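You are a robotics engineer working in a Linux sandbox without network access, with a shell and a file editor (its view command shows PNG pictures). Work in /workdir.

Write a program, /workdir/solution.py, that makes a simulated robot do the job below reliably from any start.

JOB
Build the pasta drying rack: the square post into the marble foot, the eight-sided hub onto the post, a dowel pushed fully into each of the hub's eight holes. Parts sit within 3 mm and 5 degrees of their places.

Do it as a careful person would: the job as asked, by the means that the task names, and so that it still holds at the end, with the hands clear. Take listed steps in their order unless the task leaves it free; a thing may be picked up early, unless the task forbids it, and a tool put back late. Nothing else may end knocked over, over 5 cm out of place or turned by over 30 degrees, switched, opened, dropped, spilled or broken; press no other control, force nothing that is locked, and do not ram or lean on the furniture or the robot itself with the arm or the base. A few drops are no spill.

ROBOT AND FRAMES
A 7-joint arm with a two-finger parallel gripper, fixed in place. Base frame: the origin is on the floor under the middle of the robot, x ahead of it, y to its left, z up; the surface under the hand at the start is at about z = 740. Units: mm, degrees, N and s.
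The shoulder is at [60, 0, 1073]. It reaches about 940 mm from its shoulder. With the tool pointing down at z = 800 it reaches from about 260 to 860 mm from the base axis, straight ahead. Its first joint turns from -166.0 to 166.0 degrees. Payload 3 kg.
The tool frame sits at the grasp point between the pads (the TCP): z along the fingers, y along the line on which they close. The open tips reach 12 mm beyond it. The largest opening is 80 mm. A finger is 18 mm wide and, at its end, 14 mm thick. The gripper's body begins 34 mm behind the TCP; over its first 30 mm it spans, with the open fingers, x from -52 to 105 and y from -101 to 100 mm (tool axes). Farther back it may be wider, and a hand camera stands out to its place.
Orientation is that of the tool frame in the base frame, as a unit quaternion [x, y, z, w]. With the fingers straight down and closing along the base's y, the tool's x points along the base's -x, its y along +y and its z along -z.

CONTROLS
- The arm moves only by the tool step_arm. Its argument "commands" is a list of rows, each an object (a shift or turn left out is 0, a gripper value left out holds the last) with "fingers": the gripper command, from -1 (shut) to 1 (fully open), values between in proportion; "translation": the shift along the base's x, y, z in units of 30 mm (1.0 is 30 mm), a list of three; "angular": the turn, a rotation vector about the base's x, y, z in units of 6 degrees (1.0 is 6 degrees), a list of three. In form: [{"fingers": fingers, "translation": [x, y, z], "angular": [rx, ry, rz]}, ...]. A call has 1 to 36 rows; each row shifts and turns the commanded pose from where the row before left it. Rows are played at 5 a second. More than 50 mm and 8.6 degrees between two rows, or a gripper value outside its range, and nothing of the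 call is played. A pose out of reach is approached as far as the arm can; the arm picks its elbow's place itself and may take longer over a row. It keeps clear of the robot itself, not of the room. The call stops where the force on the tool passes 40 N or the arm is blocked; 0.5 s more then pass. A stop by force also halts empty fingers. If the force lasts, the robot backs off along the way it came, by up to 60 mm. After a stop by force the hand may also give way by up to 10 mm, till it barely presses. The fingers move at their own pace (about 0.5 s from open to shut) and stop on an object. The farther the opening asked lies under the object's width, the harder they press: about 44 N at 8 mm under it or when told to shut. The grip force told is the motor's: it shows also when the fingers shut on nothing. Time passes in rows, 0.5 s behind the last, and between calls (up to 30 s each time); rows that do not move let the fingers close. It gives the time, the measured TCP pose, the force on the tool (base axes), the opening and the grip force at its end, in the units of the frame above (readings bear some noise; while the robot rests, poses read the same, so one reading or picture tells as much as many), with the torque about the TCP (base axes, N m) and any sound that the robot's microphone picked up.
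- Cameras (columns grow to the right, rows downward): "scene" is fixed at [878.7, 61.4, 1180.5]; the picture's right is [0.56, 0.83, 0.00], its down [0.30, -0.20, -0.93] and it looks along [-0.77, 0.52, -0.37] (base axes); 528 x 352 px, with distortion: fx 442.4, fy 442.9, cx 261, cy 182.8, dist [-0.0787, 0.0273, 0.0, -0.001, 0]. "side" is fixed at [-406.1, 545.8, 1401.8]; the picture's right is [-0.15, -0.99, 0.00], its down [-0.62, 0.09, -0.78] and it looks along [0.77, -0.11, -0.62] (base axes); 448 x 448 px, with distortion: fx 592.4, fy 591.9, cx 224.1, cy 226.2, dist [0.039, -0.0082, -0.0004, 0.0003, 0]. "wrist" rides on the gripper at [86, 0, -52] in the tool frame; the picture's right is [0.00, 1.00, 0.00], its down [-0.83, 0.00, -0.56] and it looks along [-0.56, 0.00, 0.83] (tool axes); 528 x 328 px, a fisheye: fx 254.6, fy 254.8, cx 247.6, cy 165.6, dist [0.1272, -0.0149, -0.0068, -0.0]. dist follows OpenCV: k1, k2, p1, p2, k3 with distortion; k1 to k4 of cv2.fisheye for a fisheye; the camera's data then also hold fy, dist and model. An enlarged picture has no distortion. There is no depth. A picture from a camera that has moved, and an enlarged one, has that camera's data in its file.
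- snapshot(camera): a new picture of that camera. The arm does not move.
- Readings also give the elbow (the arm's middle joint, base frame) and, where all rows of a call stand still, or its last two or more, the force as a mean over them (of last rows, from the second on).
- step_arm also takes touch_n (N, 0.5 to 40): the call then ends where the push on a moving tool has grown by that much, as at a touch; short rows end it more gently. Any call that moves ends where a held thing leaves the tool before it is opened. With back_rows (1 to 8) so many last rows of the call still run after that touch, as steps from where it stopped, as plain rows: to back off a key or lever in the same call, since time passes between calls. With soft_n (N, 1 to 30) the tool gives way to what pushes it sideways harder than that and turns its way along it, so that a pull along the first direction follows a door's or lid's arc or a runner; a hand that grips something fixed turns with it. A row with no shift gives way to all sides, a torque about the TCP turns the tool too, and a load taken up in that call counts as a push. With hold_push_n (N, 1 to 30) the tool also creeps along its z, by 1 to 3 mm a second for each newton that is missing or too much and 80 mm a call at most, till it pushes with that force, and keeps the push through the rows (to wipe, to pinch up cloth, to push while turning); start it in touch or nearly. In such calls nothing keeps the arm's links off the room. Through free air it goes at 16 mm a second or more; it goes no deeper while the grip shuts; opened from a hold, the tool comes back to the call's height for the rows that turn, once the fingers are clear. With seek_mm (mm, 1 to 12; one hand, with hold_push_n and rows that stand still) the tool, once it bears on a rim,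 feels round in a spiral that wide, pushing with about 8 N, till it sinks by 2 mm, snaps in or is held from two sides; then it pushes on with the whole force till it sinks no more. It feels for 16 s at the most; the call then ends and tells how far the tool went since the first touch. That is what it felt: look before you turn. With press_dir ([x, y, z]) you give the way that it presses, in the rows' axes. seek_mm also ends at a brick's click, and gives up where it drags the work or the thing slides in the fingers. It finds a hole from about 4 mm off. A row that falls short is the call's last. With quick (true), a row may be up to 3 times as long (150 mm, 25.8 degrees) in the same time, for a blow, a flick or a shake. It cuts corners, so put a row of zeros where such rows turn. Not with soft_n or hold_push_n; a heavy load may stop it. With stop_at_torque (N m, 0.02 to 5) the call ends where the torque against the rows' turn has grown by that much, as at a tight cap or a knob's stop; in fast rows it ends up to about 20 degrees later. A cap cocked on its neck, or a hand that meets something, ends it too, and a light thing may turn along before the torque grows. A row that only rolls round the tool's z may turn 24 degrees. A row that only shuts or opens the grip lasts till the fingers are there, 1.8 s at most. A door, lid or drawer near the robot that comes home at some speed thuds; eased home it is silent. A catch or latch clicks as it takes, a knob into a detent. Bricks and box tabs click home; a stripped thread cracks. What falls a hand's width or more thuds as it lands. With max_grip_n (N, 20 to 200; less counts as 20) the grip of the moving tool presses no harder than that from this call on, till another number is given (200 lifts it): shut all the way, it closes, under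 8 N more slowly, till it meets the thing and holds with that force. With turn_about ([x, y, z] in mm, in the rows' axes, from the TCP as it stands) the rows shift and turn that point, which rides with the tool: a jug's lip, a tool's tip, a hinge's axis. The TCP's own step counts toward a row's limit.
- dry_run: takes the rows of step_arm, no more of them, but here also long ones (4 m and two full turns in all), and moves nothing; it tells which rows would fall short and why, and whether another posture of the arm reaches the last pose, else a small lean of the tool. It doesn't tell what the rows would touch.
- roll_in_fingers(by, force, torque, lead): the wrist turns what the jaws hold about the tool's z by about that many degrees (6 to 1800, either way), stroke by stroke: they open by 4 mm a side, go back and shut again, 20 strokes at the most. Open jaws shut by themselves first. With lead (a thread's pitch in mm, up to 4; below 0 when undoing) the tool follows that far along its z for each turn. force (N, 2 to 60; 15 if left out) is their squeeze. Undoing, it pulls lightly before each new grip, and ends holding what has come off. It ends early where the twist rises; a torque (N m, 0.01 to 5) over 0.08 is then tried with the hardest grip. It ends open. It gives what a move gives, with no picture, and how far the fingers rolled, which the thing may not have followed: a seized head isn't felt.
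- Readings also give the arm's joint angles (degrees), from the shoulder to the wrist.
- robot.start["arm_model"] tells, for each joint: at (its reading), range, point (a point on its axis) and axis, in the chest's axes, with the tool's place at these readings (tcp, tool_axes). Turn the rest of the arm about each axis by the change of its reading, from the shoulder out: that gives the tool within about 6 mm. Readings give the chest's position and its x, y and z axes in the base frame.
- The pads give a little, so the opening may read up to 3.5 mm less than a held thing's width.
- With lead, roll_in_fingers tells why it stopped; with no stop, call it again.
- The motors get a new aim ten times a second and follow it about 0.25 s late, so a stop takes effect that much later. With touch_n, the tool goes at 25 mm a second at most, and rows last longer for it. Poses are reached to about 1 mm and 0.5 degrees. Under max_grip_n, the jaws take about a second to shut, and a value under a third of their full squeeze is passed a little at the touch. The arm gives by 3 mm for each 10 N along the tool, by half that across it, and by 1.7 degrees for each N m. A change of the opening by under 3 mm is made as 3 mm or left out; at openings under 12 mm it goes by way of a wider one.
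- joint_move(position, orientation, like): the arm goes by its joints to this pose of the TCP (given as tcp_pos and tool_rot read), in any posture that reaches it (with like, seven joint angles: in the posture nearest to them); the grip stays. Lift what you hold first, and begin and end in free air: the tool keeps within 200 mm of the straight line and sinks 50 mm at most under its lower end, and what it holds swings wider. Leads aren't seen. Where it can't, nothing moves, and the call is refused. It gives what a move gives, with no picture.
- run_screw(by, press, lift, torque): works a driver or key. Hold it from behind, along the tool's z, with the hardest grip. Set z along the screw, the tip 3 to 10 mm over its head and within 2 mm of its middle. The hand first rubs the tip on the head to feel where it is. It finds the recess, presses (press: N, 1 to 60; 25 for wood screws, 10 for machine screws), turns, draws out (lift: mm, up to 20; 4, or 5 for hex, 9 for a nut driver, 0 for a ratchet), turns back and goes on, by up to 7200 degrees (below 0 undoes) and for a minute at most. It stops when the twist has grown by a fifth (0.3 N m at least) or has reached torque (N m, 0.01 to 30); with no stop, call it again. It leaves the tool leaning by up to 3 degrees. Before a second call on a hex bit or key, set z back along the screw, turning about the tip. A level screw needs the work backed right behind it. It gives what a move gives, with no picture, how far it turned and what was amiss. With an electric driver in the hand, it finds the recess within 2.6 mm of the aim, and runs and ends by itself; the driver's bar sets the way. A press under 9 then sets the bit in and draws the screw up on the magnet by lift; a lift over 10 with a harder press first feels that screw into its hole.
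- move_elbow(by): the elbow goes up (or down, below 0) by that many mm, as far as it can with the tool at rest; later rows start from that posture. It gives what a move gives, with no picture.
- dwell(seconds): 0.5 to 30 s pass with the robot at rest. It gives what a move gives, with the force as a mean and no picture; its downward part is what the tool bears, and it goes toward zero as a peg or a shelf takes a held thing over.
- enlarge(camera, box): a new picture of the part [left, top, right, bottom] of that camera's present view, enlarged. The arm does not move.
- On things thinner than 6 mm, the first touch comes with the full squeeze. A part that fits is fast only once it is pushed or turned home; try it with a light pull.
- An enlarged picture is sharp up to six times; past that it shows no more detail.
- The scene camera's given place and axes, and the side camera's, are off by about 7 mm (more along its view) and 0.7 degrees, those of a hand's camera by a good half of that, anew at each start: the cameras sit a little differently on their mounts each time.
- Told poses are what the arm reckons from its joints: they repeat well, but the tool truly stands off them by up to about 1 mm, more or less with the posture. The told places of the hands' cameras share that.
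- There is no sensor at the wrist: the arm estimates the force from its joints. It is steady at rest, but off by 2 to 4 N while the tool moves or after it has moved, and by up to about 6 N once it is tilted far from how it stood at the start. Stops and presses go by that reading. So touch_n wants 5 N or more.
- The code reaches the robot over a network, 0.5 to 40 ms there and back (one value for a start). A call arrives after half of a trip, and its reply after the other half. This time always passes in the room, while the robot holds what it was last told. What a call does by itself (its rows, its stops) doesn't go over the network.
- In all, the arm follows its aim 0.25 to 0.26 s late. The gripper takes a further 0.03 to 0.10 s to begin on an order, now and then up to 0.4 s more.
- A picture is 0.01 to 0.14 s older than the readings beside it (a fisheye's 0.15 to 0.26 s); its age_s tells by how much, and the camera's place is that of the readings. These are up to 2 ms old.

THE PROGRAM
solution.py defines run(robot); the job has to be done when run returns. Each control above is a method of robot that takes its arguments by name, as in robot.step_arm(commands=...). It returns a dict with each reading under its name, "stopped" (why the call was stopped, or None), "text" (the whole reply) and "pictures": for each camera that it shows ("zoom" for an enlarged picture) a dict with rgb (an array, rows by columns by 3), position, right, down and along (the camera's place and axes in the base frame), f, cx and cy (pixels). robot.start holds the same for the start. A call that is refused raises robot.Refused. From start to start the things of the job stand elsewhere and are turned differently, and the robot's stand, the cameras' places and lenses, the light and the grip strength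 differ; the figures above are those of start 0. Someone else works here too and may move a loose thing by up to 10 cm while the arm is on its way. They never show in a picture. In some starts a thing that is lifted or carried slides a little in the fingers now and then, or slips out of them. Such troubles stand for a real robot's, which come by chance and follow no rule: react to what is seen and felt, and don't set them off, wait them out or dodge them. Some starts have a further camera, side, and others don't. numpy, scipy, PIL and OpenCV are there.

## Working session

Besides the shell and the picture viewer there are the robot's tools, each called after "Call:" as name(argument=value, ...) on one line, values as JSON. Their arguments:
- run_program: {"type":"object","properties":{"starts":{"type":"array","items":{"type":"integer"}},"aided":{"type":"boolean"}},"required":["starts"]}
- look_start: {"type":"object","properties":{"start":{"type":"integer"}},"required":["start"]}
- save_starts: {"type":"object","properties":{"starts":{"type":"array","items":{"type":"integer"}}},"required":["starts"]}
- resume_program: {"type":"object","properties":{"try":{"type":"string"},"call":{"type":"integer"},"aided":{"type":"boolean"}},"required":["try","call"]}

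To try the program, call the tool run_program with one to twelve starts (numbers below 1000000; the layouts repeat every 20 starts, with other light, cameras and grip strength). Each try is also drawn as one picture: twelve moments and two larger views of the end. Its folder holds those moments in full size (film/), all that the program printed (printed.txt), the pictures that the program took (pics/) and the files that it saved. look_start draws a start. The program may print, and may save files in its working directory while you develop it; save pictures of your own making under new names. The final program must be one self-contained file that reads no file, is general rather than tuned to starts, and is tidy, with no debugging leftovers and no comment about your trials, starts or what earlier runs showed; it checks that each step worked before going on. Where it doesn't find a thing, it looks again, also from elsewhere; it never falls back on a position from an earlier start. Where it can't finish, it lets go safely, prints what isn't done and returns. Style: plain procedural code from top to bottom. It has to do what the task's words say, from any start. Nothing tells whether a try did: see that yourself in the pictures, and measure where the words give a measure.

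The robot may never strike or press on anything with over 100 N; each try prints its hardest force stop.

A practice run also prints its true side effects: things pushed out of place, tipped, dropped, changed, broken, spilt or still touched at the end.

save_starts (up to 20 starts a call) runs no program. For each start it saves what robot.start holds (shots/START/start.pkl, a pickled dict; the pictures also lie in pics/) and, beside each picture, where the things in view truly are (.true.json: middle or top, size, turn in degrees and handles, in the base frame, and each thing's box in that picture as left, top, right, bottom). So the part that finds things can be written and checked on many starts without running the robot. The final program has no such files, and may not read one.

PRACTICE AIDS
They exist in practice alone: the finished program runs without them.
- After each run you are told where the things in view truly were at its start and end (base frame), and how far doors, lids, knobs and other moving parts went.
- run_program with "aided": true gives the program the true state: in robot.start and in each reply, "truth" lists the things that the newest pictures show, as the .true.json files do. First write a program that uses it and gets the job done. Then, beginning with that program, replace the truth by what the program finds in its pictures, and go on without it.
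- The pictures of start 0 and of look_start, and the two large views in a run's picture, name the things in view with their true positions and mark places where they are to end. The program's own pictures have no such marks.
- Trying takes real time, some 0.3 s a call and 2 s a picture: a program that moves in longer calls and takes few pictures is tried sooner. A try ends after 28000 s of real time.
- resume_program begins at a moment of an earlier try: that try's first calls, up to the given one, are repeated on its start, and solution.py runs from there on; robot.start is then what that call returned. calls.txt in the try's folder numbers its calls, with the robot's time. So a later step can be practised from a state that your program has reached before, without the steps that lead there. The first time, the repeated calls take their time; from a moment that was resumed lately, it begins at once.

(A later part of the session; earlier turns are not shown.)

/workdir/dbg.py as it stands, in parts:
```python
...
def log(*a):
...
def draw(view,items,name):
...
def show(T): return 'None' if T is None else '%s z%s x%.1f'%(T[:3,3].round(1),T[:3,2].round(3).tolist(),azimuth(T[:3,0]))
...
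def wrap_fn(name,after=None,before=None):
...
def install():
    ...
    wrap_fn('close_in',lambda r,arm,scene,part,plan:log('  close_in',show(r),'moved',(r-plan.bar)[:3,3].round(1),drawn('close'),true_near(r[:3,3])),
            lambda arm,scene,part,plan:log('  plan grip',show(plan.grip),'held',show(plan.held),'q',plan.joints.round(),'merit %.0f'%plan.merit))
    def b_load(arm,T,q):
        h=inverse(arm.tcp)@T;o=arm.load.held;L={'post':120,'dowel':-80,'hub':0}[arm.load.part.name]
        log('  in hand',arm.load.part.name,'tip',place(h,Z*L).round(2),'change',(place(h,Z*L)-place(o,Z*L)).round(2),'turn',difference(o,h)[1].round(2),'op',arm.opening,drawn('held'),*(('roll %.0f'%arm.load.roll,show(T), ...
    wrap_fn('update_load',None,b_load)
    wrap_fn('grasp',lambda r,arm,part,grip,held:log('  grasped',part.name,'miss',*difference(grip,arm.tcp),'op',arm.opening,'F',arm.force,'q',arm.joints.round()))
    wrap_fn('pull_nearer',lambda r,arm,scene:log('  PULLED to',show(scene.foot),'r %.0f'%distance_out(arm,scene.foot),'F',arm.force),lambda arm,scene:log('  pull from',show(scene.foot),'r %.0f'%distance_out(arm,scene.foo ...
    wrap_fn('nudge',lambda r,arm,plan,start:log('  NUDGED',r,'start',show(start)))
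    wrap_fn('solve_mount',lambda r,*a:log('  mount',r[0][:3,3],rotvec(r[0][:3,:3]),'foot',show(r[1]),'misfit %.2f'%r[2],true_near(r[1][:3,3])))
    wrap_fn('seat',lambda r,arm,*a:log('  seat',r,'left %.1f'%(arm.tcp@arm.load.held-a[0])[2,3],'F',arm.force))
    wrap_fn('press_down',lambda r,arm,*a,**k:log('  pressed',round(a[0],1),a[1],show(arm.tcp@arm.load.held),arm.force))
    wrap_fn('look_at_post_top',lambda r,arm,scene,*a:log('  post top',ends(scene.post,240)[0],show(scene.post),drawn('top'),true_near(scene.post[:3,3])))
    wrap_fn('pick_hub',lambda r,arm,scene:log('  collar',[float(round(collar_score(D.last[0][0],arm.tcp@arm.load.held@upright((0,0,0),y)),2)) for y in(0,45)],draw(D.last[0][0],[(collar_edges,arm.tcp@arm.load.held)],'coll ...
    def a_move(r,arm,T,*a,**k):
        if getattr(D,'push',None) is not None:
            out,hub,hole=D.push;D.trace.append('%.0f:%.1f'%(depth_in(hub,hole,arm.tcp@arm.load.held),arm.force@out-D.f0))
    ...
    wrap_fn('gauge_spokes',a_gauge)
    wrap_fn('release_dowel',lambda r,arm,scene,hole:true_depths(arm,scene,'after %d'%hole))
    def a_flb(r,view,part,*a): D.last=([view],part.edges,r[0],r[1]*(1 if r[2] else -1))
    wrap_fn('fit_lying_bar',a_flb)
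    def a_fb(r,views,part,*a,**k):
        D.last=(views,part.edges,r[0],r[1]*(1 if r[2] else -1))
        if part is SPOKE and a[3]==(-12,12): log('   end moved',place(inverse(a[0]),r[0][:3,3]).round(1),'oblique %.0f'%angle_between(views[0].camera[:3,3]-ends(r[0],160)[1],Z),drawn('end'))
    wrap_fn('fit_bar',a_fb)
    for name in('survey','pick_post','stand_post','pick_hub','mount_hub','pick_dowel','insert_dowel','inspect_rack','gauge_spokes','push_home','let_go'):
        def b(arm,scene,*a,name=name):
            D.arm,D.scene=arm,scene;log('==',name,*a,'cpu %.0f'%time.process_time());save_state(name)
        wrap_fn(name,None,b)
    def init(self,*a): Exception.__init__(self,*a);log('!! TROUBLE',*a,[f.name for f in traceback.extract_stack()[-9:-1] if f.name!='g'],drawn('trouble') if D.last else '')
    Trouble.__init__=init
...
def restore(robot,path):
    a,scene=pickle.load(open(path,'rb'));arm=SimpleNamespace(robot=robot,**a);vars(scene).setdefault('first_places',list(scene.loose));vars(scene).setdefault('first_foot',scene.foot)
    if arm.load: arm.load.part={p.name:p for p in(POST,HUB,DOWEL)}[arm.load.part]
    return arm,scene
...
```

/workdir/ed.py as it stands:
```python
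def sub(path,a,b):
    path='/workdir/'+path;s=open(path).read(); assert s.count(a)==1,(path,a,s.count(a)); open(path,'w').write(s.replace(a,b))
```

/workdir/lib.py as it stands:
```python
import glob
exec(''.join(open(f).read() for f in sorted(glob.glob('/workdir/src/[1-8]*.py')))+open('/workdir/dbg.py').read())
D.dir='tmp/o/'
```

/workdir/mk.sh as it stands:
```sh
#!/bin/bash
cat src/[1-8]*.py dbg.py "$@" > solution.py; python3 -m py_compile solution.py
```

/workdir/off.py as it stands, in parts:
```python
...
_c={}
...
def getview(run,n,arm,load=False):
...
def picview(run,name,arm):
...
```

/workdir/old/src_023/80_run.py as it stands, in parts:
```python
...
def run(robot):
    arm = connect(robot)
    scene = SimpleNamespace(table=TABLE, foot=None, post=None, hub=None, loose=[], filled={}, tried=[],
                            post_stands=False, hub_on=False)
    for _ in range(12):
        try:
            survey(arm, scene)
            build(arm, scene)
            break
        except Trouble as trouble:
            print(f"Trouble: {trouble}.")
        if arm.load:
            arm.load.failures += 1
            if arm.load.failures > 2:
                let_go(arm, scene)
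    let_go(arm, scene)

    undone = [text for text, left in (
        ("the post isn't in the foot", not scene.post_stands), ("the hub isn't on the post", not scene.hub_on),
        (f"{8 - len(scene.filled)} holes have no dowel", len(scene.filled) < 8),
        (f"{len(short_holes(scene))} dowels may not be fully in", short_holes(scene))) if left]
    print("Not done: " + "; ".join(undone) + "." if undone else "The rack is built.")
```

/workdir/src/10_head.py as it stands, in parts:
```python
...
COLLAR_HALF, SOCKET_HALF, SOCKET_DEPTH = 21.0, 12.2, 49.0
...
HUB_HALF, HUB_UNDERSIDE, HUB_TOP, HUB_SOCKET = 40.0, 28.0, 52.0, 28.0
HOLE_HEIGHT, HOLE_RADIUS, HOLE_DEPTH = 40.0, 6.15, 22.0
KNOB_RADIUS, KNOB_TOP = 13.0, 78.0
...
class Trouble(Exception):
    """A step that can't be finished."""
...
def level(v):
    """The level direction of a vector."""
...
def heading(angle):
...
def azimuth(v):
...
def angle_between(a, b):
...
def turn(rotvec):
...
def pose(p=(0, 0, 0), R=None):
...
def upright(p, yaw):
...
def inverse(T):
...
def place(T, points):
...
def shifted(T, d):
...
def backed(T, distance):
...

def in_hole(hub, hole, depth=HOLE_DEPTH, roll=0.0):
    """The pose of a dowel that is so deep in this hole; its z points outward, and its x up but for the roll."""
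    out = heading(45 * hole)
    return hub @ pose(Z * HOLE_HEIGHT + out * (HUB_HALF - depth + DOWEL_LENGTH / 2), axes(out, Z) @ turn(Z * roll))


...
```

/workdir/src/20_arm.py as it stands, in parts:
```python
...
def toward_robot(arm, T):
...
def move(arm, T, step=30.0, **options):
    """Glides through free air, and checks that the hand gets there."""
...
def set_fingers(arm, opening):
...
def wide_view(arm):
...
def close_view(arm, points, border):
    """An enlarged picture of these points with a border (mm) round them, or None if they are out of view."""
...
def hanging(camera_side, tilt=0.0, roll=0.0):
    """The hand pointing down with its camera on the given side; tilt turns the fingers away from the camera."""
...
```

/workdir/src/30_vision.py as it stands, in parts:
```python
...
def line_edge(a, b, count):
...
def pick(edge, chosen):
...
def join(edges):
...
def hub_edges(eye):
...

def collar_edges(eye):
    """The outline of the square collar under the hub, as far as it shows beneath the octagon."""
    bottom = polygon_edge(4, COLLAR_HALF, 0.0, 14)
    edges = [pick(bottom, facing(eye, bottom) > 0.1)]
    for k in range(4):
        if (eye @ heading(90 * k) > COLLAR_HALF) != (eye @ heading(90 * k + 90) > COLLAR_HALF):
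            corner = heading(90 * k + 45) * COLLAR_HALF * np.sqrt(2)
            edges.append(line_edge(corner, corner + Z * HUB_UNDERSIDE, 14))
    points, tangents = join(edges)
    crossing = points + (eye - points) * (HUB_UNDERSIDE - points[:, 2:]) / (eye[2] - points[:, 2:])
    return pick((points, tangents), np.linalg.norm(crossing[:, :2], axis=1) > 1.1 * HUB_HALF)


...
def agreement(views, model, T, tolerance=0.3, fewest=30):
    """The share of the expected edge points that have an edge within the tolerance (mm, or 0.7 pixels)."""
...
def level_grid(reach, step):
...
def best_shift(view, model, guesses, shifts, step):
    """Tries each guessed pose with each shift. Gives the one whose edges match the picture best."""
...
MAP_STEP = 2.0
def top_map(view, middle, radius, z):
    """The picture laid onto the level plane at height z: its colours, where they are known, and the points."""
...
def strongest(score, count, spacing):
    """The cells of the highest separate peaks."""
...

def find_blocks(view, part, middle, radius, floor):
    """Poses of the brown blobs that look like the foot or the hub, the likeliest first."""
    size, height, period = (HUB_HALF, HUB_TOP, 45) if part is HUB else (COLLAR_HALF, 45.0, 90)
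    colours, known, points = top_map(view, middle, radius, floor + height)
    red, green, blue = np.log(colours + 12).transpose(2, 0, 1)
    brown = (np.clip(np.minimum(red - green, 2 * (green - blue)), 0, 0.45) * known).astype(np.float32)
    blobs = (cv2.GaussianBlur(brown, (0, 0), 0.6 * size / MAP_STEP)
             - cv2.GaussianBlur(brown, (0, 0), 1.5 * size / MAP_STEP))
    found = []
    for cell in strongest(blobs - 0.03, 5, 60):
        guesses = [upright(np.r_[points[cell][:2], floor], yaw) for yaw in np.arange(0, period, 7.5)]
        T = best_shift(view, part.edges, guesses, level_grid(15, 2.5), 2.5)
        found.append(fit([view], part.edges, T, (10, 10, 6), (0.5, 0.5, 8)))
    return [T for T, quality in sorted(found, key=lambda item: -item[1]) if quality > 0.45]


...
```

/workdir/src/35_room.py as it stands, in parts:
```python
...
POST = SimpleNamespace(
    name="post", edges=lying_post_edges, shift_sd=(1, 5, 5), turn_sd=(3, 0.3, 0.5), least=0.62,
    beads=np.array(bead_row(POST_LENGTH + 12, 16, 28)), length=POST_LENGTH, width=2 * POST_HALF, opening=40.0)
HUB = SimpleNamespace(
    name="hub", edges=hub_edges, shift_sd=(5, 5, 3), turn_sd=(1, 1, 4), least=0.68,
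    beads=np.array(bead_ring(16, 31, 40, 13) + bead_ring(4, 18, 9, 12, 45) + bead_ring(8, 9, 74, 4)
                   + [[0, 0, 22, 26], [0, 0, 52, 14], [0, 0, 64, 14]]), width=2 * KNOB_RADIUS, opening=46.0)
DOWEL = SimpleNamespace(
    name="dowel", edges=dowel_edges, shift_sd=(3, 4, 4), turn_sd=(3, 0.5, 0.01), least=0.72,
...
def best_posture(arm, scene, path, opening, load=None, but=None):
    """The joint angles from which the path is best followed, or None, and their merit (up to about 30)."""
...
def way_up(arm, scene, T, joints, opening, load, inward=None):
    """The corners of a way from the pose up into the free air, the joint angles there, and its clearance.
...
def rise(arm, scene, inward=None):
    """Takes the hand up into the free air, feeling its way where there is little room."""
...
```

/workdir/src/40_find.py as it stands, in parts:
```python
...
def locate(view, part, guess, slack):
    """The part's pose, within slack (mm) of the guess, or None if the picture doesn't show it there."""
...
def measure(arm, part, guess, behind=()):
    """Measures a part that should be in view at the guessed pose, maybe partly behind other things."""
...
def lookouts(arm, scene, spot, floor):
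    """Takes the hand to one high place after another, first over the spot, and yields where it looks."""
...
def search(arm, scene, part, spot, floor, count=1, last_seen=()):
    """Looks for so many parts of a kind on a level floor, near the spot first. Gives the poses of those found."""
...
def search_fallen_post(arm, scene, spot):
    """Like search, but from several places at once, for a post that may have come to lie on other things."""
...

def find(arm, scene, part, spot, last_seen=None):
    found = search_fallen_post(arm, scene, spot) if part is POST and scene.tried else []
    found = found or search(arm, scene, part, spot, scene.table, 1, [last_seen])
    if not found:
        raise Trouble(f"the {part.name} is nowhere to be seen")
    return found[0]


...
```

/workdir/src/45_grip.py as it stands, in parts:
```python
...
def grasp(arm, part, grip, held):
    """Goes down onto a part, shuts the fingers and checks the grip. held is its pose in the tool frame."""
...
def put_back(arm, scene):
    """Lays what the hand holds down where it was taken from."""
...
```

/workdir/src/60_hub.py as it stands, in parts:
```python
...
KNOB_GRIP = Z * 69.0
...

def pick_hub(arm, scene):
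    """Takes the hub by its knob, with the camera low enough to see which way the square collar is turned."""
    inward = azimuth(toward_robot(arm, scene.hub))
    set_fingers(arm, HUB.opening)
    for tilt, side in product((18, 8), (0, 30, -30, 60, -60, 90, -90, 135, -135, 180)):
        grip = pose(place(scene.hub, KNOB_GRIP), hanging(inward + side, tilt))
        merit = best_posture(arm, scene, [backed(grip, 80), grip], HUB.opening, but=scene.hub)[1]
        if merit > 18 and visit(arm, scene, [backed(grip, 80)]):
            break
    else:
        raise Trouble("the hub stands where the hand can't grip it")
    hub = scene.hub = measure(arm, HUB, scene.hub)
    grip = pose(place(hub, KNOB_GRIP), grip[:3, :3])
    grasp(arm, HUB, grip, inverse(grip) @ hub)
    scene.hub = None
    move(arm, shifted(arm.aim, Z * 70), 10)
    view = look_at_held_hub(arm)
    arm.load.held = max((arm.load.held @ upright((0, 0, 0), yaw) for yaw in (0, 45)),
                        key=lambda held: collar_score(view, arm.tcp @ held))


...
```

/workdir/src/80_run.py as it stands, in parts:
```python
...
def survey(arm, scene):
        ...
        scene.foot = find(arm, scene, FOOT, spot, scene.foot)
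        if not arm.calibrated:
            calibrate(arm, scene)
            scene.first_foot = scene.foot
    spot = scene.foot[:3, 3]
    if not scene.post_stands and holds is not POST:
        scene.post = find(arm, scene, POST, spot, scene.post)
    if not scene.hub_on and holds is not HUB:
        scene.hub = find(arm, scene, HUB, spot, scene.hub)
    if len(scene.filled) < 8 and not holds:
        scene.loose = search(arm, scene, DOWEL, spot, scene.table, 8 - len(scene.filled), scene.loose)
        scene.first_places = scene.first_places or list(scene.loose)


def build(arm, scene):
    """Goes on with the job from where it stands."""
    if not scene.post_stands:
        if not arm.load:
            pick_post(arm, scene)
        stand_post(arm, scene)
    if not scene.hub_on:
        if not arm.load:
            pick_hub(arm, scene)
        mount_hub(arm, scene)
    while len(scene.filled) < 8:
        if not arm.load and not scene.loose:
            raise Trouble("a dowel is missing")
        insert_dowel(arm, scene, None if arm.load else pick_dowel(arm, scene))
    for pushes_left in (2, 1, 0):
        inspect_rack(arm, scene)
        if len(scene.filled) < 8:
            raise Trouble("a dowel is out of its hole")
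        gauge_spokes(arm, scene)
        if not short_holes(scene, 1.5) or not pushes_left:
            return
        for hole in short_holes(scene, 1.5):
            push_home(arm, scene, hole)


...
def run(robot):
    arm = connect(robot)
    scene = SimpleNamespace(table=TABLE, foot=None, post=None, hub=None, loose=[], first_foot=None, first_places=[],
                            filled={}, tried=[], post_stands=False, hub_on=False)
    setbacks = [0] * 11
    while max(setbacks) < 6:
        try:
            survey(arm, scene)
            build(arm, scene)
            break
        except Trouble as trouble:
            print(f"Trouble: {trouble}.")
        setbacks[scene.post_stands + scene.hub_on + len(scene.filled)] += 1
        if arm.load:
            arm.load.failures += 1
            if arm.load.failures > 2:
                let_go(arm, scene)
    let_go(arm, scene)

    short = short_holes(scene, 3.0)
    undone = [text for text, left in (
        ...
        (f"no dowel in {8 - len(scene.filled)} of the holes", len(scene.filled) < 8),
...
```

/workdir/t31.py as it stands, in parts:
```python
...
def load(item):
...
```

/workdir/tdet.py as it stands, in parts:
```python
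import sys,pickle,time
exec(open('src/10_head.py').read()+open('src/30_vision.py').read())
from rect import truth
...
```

```bash
cd /workdir; cp -r src old/src_037; cat > tmp/e.py <<'E'
from ed import sub
sub('src/10_head.py','''def in_hole(hub, hole, depth=HOLE_DEPTH, roll=0.0):''','''def tipped_hub(spot, tilt, side):
    """The pose of a hub that lies over this spot of the table on a lower edge, with its knob toward the side."""
    R = turn(Z * side) @ turn(Y * tilt)
    return pose(spot - (R @ Z * HOLE_HEIGHT) * [1, 1, 0] - (R @ [HUB_HALF, 0, HUB_UNDERSIDE]) * Z, R)


def in_hole(hub, hole, depth=HOLE_DEPTH, roll=0.0):''')
sub('src/30_vision.py','''def collar_edges(eye):''','''def fallen_hub_edges(eye):
    """The hub's edges with its knob's sides. From the side, only its near edges show."""
    edge, across = hub_edges(eye), np.cross(Z, level(eye)) * KNOB_RADIUS
    sides = [line_edge(s * across + Z * HUB_TOP, s * across + Z * (KNOB_TOP - 3), 12) for s in (1, -1)]
    return join([pick(edge, (edge[0] @ level(eye) > 0) | (edge[0][:, 2] < eye[2]))] + sides)


def collar_edges(eye):''')
sub('src/30_vision.py','''def find_blocks(view, part, middle, radius, floor):
    """Poses of the brown blobs that look like the foot or the hub, the likeliest first."""
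    size, height, period = (HUB_HALF, HUB_TOP, 45) if part is HUB else (COLLAR_HALF, 45.0, 90)
    colours, known, points = top_map(view, middle, radius, floor + height)
    red, green, blue = np.log(colours + 12).transpose(2, 0, 1)
    brown = (np.clip(np.minimum(red - green, 2 * (green - blue)), 0, 0.45) * known).astype(np.float32)
    blobs = (cv2.GaussianBlur(brown, (0, 0), 0.6 * size / MAP_STEP)
             - cv2.GaussianBlur(brown, (0, 0), 1.5 * size / MAP_STEP))
    found = []
    for cell in strongest(blobs - 0.03, 5, 60):
        guesses = [upright(np.r_[points[cell][:2], floor], yaw) for yaw in np.arange(0, period, 7.5)]
''','''def brown_spots(view, middle, radius, z, size):
    """The middles of the brown blobs of about this radius at height z, the clearest first."""
    colours, known, points = top_map(view, middle, radius, z)
    red, green, blue = np.log(colours + 12).transpose(2, 0, 1)
    brown = (np.clip(np.minimum(red - green, 2 * (green - blue)), 0, 0.45) * known).astype(np.float32)
    blobs = (cv2.GaussianBlur(brown, (0, 0), 0.6 * size / MAP_STEP)
             - cv2.GaussianBlur(brown, (0, 0), 1.5 * size / MAP_STEP))
    return [points[cell] for cell in strongest(blobs - 0.03, 5, 60)]


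def find_blocks(view, part, middle, radius, floor):
    """Poses of the brown blobs that look like the foot or the hub, the likeliest first."""
    size, height, period = (HUB_HALF, HUB_TOP, 45) if part is HUB else (COLLAR_HALF, 45.0, 90)
    found = []
    for point in brown_spots(view, middle, radius, floor + height, size):
        guesses = [upright(point - Z * height, yaw) for yaw in np.arange(0, period, 7.5)]
''')
sub('src/35_room.py','''DOWEL = SimpleNamespace(''','''FALLEN_HUB = SimpleNamespace(
    name="fallen hub", edges=fallen_hub_edges, shift_sd=4, turn_sd=3, least=0.62, beads=HUB.beads)
DOWEL = SimpleNamespace(''')
sub('src/40_find.py','''def find(arm, scene, part, spot, last_seen=None):
    found = search_fallen_post(arm, scene, spot) if part is POST and scene.tried else []
    found = found or search(arm, scene, part, spot, scene.table, 1, [last_seen])
''','''def search_fallen_hub(arm, scene, spot):
    """Like search, for a hub that rests on its collar's side, on its collar's corner or on one of its eight faces."""
    for middle in lookouts(arm, scene, spot, scene.table):
        for point in brown_spots(wide_view(arm), middle, 450, scene.table + HUB_HALF, HUB_HALF):
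            view = close_view(arm, point[None], 75)
            if view is not None:
                guesses = [tipped_hub(point - Z * HUB_HALF, *way) for way in product((56, 70, 90), range(0, 360, 8))]
                T = locate(view, FALLEN_HUB, best_shift(view, fallen_hub_edges, guesses, level_grid(18, 2), 2), 4.5)
                if T is not None:
                    return [T]
    return []


def find(arm, scene, part, spot, last_seen=None):
    found = search_fallen_post(arm, scene, spot) if part is POST and scene.tried else []
    found = found or search(arm, scene, part, spot, scene.table, 1, [last_seen])
    found = found or (search_fallen_hub(arm, scene, spot) if part is HUB else [])
''')
E
PYTHONPATH=$PYTHONPATH:. python3 tmp/e.py
cat > t46.py <<'E'
from off import *
run='037_start88'
arm,scene=restore(None,'runs/%s/state_0149_survey.pkl'%run)
import time
for n in (41,47,52):
    v=getview(run,n,arm)
    for off in ((0,0),(10,-8),(-12,10)):
        t=time.time()
        point=np.array([190+off[0],421+off[1],scene.table+40])
        guesses = [tipped_hub(point - Z * HUB_HALF, *way) for way in product((56, 70, 90), range(0, 360, 8))]
        G=best_shift(v, fallen_hub_edges, guesses, level_grid(18, 2), 2)
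        T=locate(v,FALLEN_HUB,G,4.5)
        print(n,show(G),show(T),T is not None and (place(T,Z*39).round(1),agreement([v],fallen_hub_edges,T)),round(time.time()-t,1))
    draw(v,[(fallen_hub_edges,T)],'x')
for f in sorted(glob.glob('runs/%s/pics/*wrist.png'%run))[4:12]:
    v=picview(run,f.split('/')[-1][:-4],arm)
    print(f,[p.round() for p in brown_spots(v,scene.foot[:3,3],450,scene.table+40,40)])
E
rm -f tmp/o/*; python3 t46.py; SC=0.7 python3 mont.py tmp/m.png 3 tmp/o/*.jpg
```

```text
41 [158.1 411.9 756.9] z[0.797, 0.229, 0.559] x16.0 [159.5 409.3 756.5] z[0.783, 0.279, 0.555] x19.2 (array([190. , 420.2, 778.1]), np.float64(0.842391304347826)) 0.5
41 [158.1 411.9 756.9] z[0.797, 0.229, 0.559] x16.0 [159.5 409.3 756.5] z[0.783, 0.279, 0.555] x19.2 (array([190. , 420.2, 778.1]), np.float64(0.842391304347826)) 0.5
41 [158.1 411.9 756.9] z[0.797, 0.229, 0.559] x16.0 [159.5 409.3 756.5] z[0.783, 0.279, 0.555] x19.2 (array([190. , 420.2, 778.1]), np.float64(0.842391304347826)) 0.5
47 [161.7 405.5 756.9] z[0.757, 0.337, 0.559] x24.0 [159.5 409.3 756.4] z[0.784, 0.278, 0.555] x19.1 (array([190.1, 420.1, 778. ]), np.float64(0.8152173913043478)) 0.5
47 [161.7 405.5 756.9] z[0.757, 0.337, 0.559] x24.0 [159.5 409.3 756.4] z[0.784, 0.278, 0.555] x19.1 (array([190.1, 420.1, 778. ]), np.float64(0.8152173913043478)) 0.5
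47 [158.1 411.9 756.9] z[0.797, 0.229, 0.559] x16.0 [159.5 409.3 756.4] z[0.784, 0.278, 0.555] x19.1 (array([190.1, 420.1, 778. ]), np.float64(0.8152173913043478)) 0.5
52 [158.1 411.9 756.9] z[0.797, 0.229, 0.559] x16.0 [159.3 408.9 756.6] z[0.783, 0.279, 0.556] x19.2 (array([189.8, 419.8, 778.2]), np.float64(0.8478260869565217)) 0.5
52 [159.7 405.5 756.9] z[0.757, 0.337, 0.559] x24.0 [159.3 408.9 756.5] z[0.783, 0.279, 0.556] x19.2 (array([189.8, 419.8, 778.2]), np.float64(0.842391304347826)) 0.5
52 [158.1 411.9 756.9] z[0.797, 0.229, 0.559] x16.0 [159.3 408.9 756.6] z[0.783, 0.279, 0.556] x19.2 (array([189.8, 419.8, 778.2]), np.float64(0.8478260869565217)) 0.5
runs/037_start88/pics/037_wrist.png [array([148., 398., 779.]), array([322., 490., 779.]), array([282., 668., 779.]), array([452., 286., 779.]), array([682., 258., 779.])]
runs/037_start88/pics/182_wrist.png [array([190., 420., 779.]), array([326., 494., 779.]), array([282., 666., 779.]), array([452., 284., 779.]), array([682., 260., 779.])]
runs/037_start88/pics/184_wrist.png [array([190., 420., 779.]), array([366., 832., 779.]), array([320., 496., 779.]), array([284., 942., 779.]), array([274., 536., 779.])]
runs/037_start88/pics/187_wrist.png [array([190., 420., 779.]), array([324., 494., 779.]), array([282., 668., 779.]), array([450., 286., 779.]), array([682., 260., 779.])]
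runs/037_start88/pics/190_wrist.png [array([190., 420., 779.]), array([366., 832., 779.]), array([320., 496., 779.]), array([284., 942., 779.]), array([292., 660., 779.])]
runs/037_start88/pics/193_wrist.png [array([188., 418., 779.]), array([334., 490., 779.]), array([408., 470., 779.]), array([270., 672., 779.]), array([774.,  42., 779.])]
runs/037_start88/pics/196_wrist.png [array([188., 420., 779.]), array([326., 500., 779.]), array([774., 176., 779.]), array([670., 256., 779.]), array([446., 276., 779.])]
runs/037_start88/pics/199_wrist.png [array([188., 420., 779.]), array([322., 496., 779.]), array([216., 664., 779.]), array([260., 622., 779.]), array([680., 262., 779.])]
```

View /workdir/tmp/m.png

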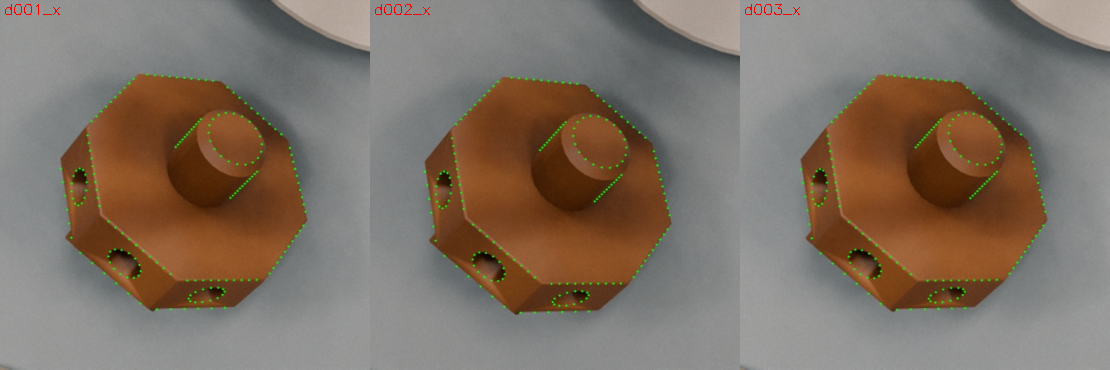

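```bash
cd /workdir; cat > tmp/e.py <<'E'
from ed import sub
sub('src/60_hub.py','''def pick_hub(arm, scene):
''','''def plan_righting(arm, scene):
    """The best grip on a fallen hub's knob, with the hand's pose that then stands it up where it first stood."""
    def merit(T):
        return best_posture(arm, scene, [backed(T, 80), T], HUB.opening, but=scene.hub)[1]

    plans, knob_side = [], azimuth(scene.hub[:3, 2])
    for lean, (camera_side, sign) in product((0, 15, 30, 45), ((0, 1), (180, -1))):
        grip = pose(place(scene.hub, KNOB_GRIP), hanging(knob_side + camera_side, sign * lean))
        if angle_between(grip[:3, 2], -scene.hub[:3, 2]) < 62 and merit(grip) > 0:
            stands = [upright(np.r_[scene.first_hub[:2, 3], scene.table], yaw) for yaw in range(0, 360, 30)]
            down = max((T @ inverse(scene.hub) @ grip for T in stands), key=merit)
            plans.append((min(merit(grip), merit(down)), grip, down))
    for _, grip, down in sorted((plan for plan in plans if plan[0] > 0), key=lambda plan: -plan[0]):
        if visit(arm, scene, [backed(grip, 80)]):
            return grip, down
    raise Trouble("the fallen hub lies where the hand can't grip it")


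def right_hub(arm, scene):
    """Stands a fallen hub up again."""
    set_fingers(arm, HUB.opening)
    grip, down = plan_righting(arm, scene)
    held = inverse(grip) @ scene.hub
    grasp(arm, HUB, measure(arm, FALLEN_HUB, scene.hub) @ inverse(held), held)
    arm.load.taken_at, scene.hub = down, None
    move(arm, shifted(arm.aim, Z * 40), 8)
    put_back(arm, scene)
    scene.hub = down @ held


def pick_hub(arm, scene):
''')
sub('src/80_run.py','''        scene.hub = find(arm, scene, HUB, spot, scene.hub)
    if len''','''        scene.hub = find(arm, scene, HUB, spot, scene.hub)
        scene.first_hub = scene.hub if scene.first_hub is None else scene.first_hub
    if len''')
sub('src/80_run.py','''        if not arm.load:
            pick_hub(arm, scene)
''','''        if not arm.load:
            if angle_between(scene.hub[:3, 2], Z) > 30:
                right_hub(arm, scene)
            pick_hub(arm, scene)
''')
sub('src/80_run.py','''loose=[], first_foot=None, first_places=[],
                            filled={}, tried=[], post_stands=False, hub_on=False)''','''loose=[], filled={}, tried=[],
                            first_foot=None, first_hub=None, first_places=[], post_stands=False, hub_on=False)''')
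sub('dbg.py',"vars(scene).setdefault('first_foot',scene.foot)","vars(scene).setdefault('first_foot',scene.foot);vars(scene).setdefault('first_hub',scene.hub)")
sub('dbg.py',"'stand_post','pick_hub',","'stand_post','right_hub','pick_hub',")
sub('dbg.py',"    wrap_fn('nudge',","    wrap_fn('plan_righting',lambda r,arm,scene:log('  righting grip',show(r[0]),'down',show(r[1]),'cpu %.0f'%time.process_time()))\n    wrap_fn('nudge',")
E
PYTHONPATH=$PYTHONPATH:. python3 tmp/e.py
cat > t47.py <<'E'
from lib import *
import glob,time
def visit(arm,scene,ch):
    T=ch[0];j,m=best_posture(arm,scene,[T],arm.opening,arm.load)
    return m>15 and way_up(arm,scene,T,j,arm.opening,arm.load)[2]>8
import lib;lib.visit=visit
g=np.random.default_rng(0)
for run in ('037_start88','037_start83','037_start86','037_start84'):
    arm,scene=restore(None,sorted(glob.glob('runs/%s/state*pick_hub*'%run))[0]);arm.opening=46
    first=scene.hub
    for tilt in (56,70,90):
        o=[]
        for side in range(0,360,45):
            scene.hub=tipped_hub(first[:3,3]+heading(side)*30,tilt,side)
            t=time.time()
            try: grip,down=plan_righting(arm,scene);o.append('%d/%d'%(angle_between(grip[:3,2],-Z),angle_between(down[:3,2],-Z)))
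            except Trouble: o.append('--')
        print(run,tilt,*o,'%.1fs'%(time.time()-t))
E
python3 t47.py
```

```text
037_start88 56 0/55 0/55 29/25 14/41 14/41 0/55 0/55 0/55 1.3s
037_start88 70 14/54 -- 29/40 29/40 29/40 -- -- 45/24 1.0s
037_start88 90 -- -- 29/59 45/44 45/44 -- -- 45/44 0.8s
037_start83 56 0/55 0/55 0/55 29/25 0/55 0/55 0/55 0/55 1.3s
037_start83 70 14/54 -- -- 45/24 45/24 29/40 29/40 14/54 1.0s
037_start83 90 45/44 -- -- 45/44 45/44 45/44 29/59 45/44 0.9s
037_start86 56 0/55 0/55 45/10 45/10 0/55 0/55 29/25 0/55 1.3s
037_start86 70 -- -- 29/40 29/40 29/40 29/40 29/40 14/54 1.0s
037_start86 90 -- -- 29/59 45/44 45/44 45/44 29/59 45/44 0.9s
037_start84 56 29/25 0/55 0/55 29/25 0/55 0/55 0/55 14/41 1.4s
037_start84 70 14/54 14/54 -- 45/24 45/25 29/40 29/40 14/54 1.1s
037_start84 90 45/44 -- -- 45/44 45/44 -- 29/59 45/44 1.1s
```

```bash
cd /workdir; cat > tmp/e.py <<'E'
from ed import sub
s=open('src/60_hub.py').read()
a=s.index("    plans, knob_side = []");b=s.index('''    raise Trouble("the fallen hub lies where''')
s=s[:a]+'''    def hand_on(hub, camera_side, tilt):
        return hub @ pose(KNOB_GRIP, hanging(camera_side, tilt))

    stand = pose(np.r_[scene.first_hub[:2, 3], scene.table])
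    for tilt in (-45, -30, 45, 30, -60, 60, -15, 15, -75):
        lower_side = azimuth(-scene.hub[2, :3]) + 180 * (tilt > 0)
        grip = max((hand_on(scene.hub, lower_side + roll, tilt) for roll in (0, 20, -20, 40, -40)), key=merit)
        down = max((hand_on(stand, side, tilt) for side in range(0, 360, 30)), key=merit)
        if min(merit(grip), merit(down)) > 5 and visit(arm, scene, [backed(grip, 80)]):
            return grip, down
'''+s[b:]
open('src/60_hub.py','w').write(s)
sub('src/60_hub.py','''    held = inverse(grip) @ scene.hub
    grasp(arm, HUB, measure(arm, FALLEN_HUB, scene.hub) @ inverse(held), held)
''','''    held = inverse(grip) @ scene.hub
    grasp(arm, HUB, measure(arm, FALLEN_HUB, scene.hub) @ inverse(held), held)
''')
E
PYTHONPATH=$PYTHONPATH:. python3 tmp/e.py; python3 t47.py
```

```text
037_start88 56 10/45 18/45 10/45 18/45 18/45 32/45 32/45 18/45 0.2s
037_start88 70 29/45 41/45 24/45 29/45 41/45 41/45 41/45 29/45 0.2s
037_start88 90 35/59 24/75 44/45 44/45 44/45 48/45 24/75 44/45 0.6s
037_start83 56 18/45 10/45 32/45 18/45 18/45 18/45 18/45 10/45 0.2s
037_start83 70 29/45 29/45 41/45 29/45 41/45 41/45 24/45 24/45 0.2s
037_start83 90 44/45 24/75 24/75 44/45 44/45 44/45 44/45 44/45 0.6s
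037_start86 56 18/45 32/45 18/45 32/45 18/45 18/45 18/45 10/45 0.2s
037_start86 70 29/45 41/45 24/45 29/45 41/45 29/45 24/45 24/45 0.2s
037_start86 90 24/75 24/75 44/45 44/45 44/45 44/45 44/45 44/45 0.6s
037_start84 56 10/45 10/45 18/45 18/45 18/45 18/45 18/45 10/45 0.2s
037_start84 70 24/45 29/45 41/45 29/45 41/45 41/45 24/45 24/45 0.2s
037_start84 90 44/45 14/75 24/75 44/45 44/45 24/75 29/59 44/45 0.6s
```

```bash
cd /workdir; cat > exph.py <<'E'

class Done(Exception): pass
def tip_it(arm,scene,g):
    merit=lambda T:best_posture(arm,scene,[backed(T,80),T],HUB.opening,but=scene.hub)[1]
    set_fingers(arm,HUB.opening);tilt=g.choice([62,62,88]);side0=g.uniform(0,360)
    for n in range(400):
        side=side0+g.normal(0,n/3);k=g.integers(8);roll=g.choice([0,20,-20,35,-35]);t=g.choice([-45,-60,45])
        local=pose(KNOB_GRIP,hanging(45*k+roll+180*(t>0),t))
        spot=scene.hub[:3,3]+np.r_[g.normal(0,10,2),0]-toward_robot(arm,scene.hub)*10
        Tt=tipped_hub(spot,tilt,side)@upright((0,0,0),-45*k)
        if merit(Tt@local)>8 and merit(scene.hub@local)>15 and visit(arm,scene,[backed(scene.hub@local,80)]): break
    grasp(arm,HUB,scene.hub@local,inverse(local));scene.hub=None
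    arm.load.taken_at=shifted(Tt@local,Z*4);log('  TIPPING',tilt,'side %.0f'%side,show(Tt))
    move(arm,shifted(arm.aim,Z*40),8);put_back(arm,scene)
    raise Trouble('test: tipped')
harness_run=run
def run(robot):
    g=np.random.default_rng(int(robot.start['pictures']['wrist']['rgb'].astype(int).sum()));real=pick_hub;first=[True]
    def ph(arm,scene):
        if first: first.pop();tip_it(arm,scene,g)
        real(arm,scene)
    def stop(*a): log('DONE');rise(*a);raise Done()
    globals().update(pick_hub=ph,pick_dowel=stop)
    with suppress(Done): harness_run(robot)
E
./mk.sh exph.py
```

```text
(no output)
```

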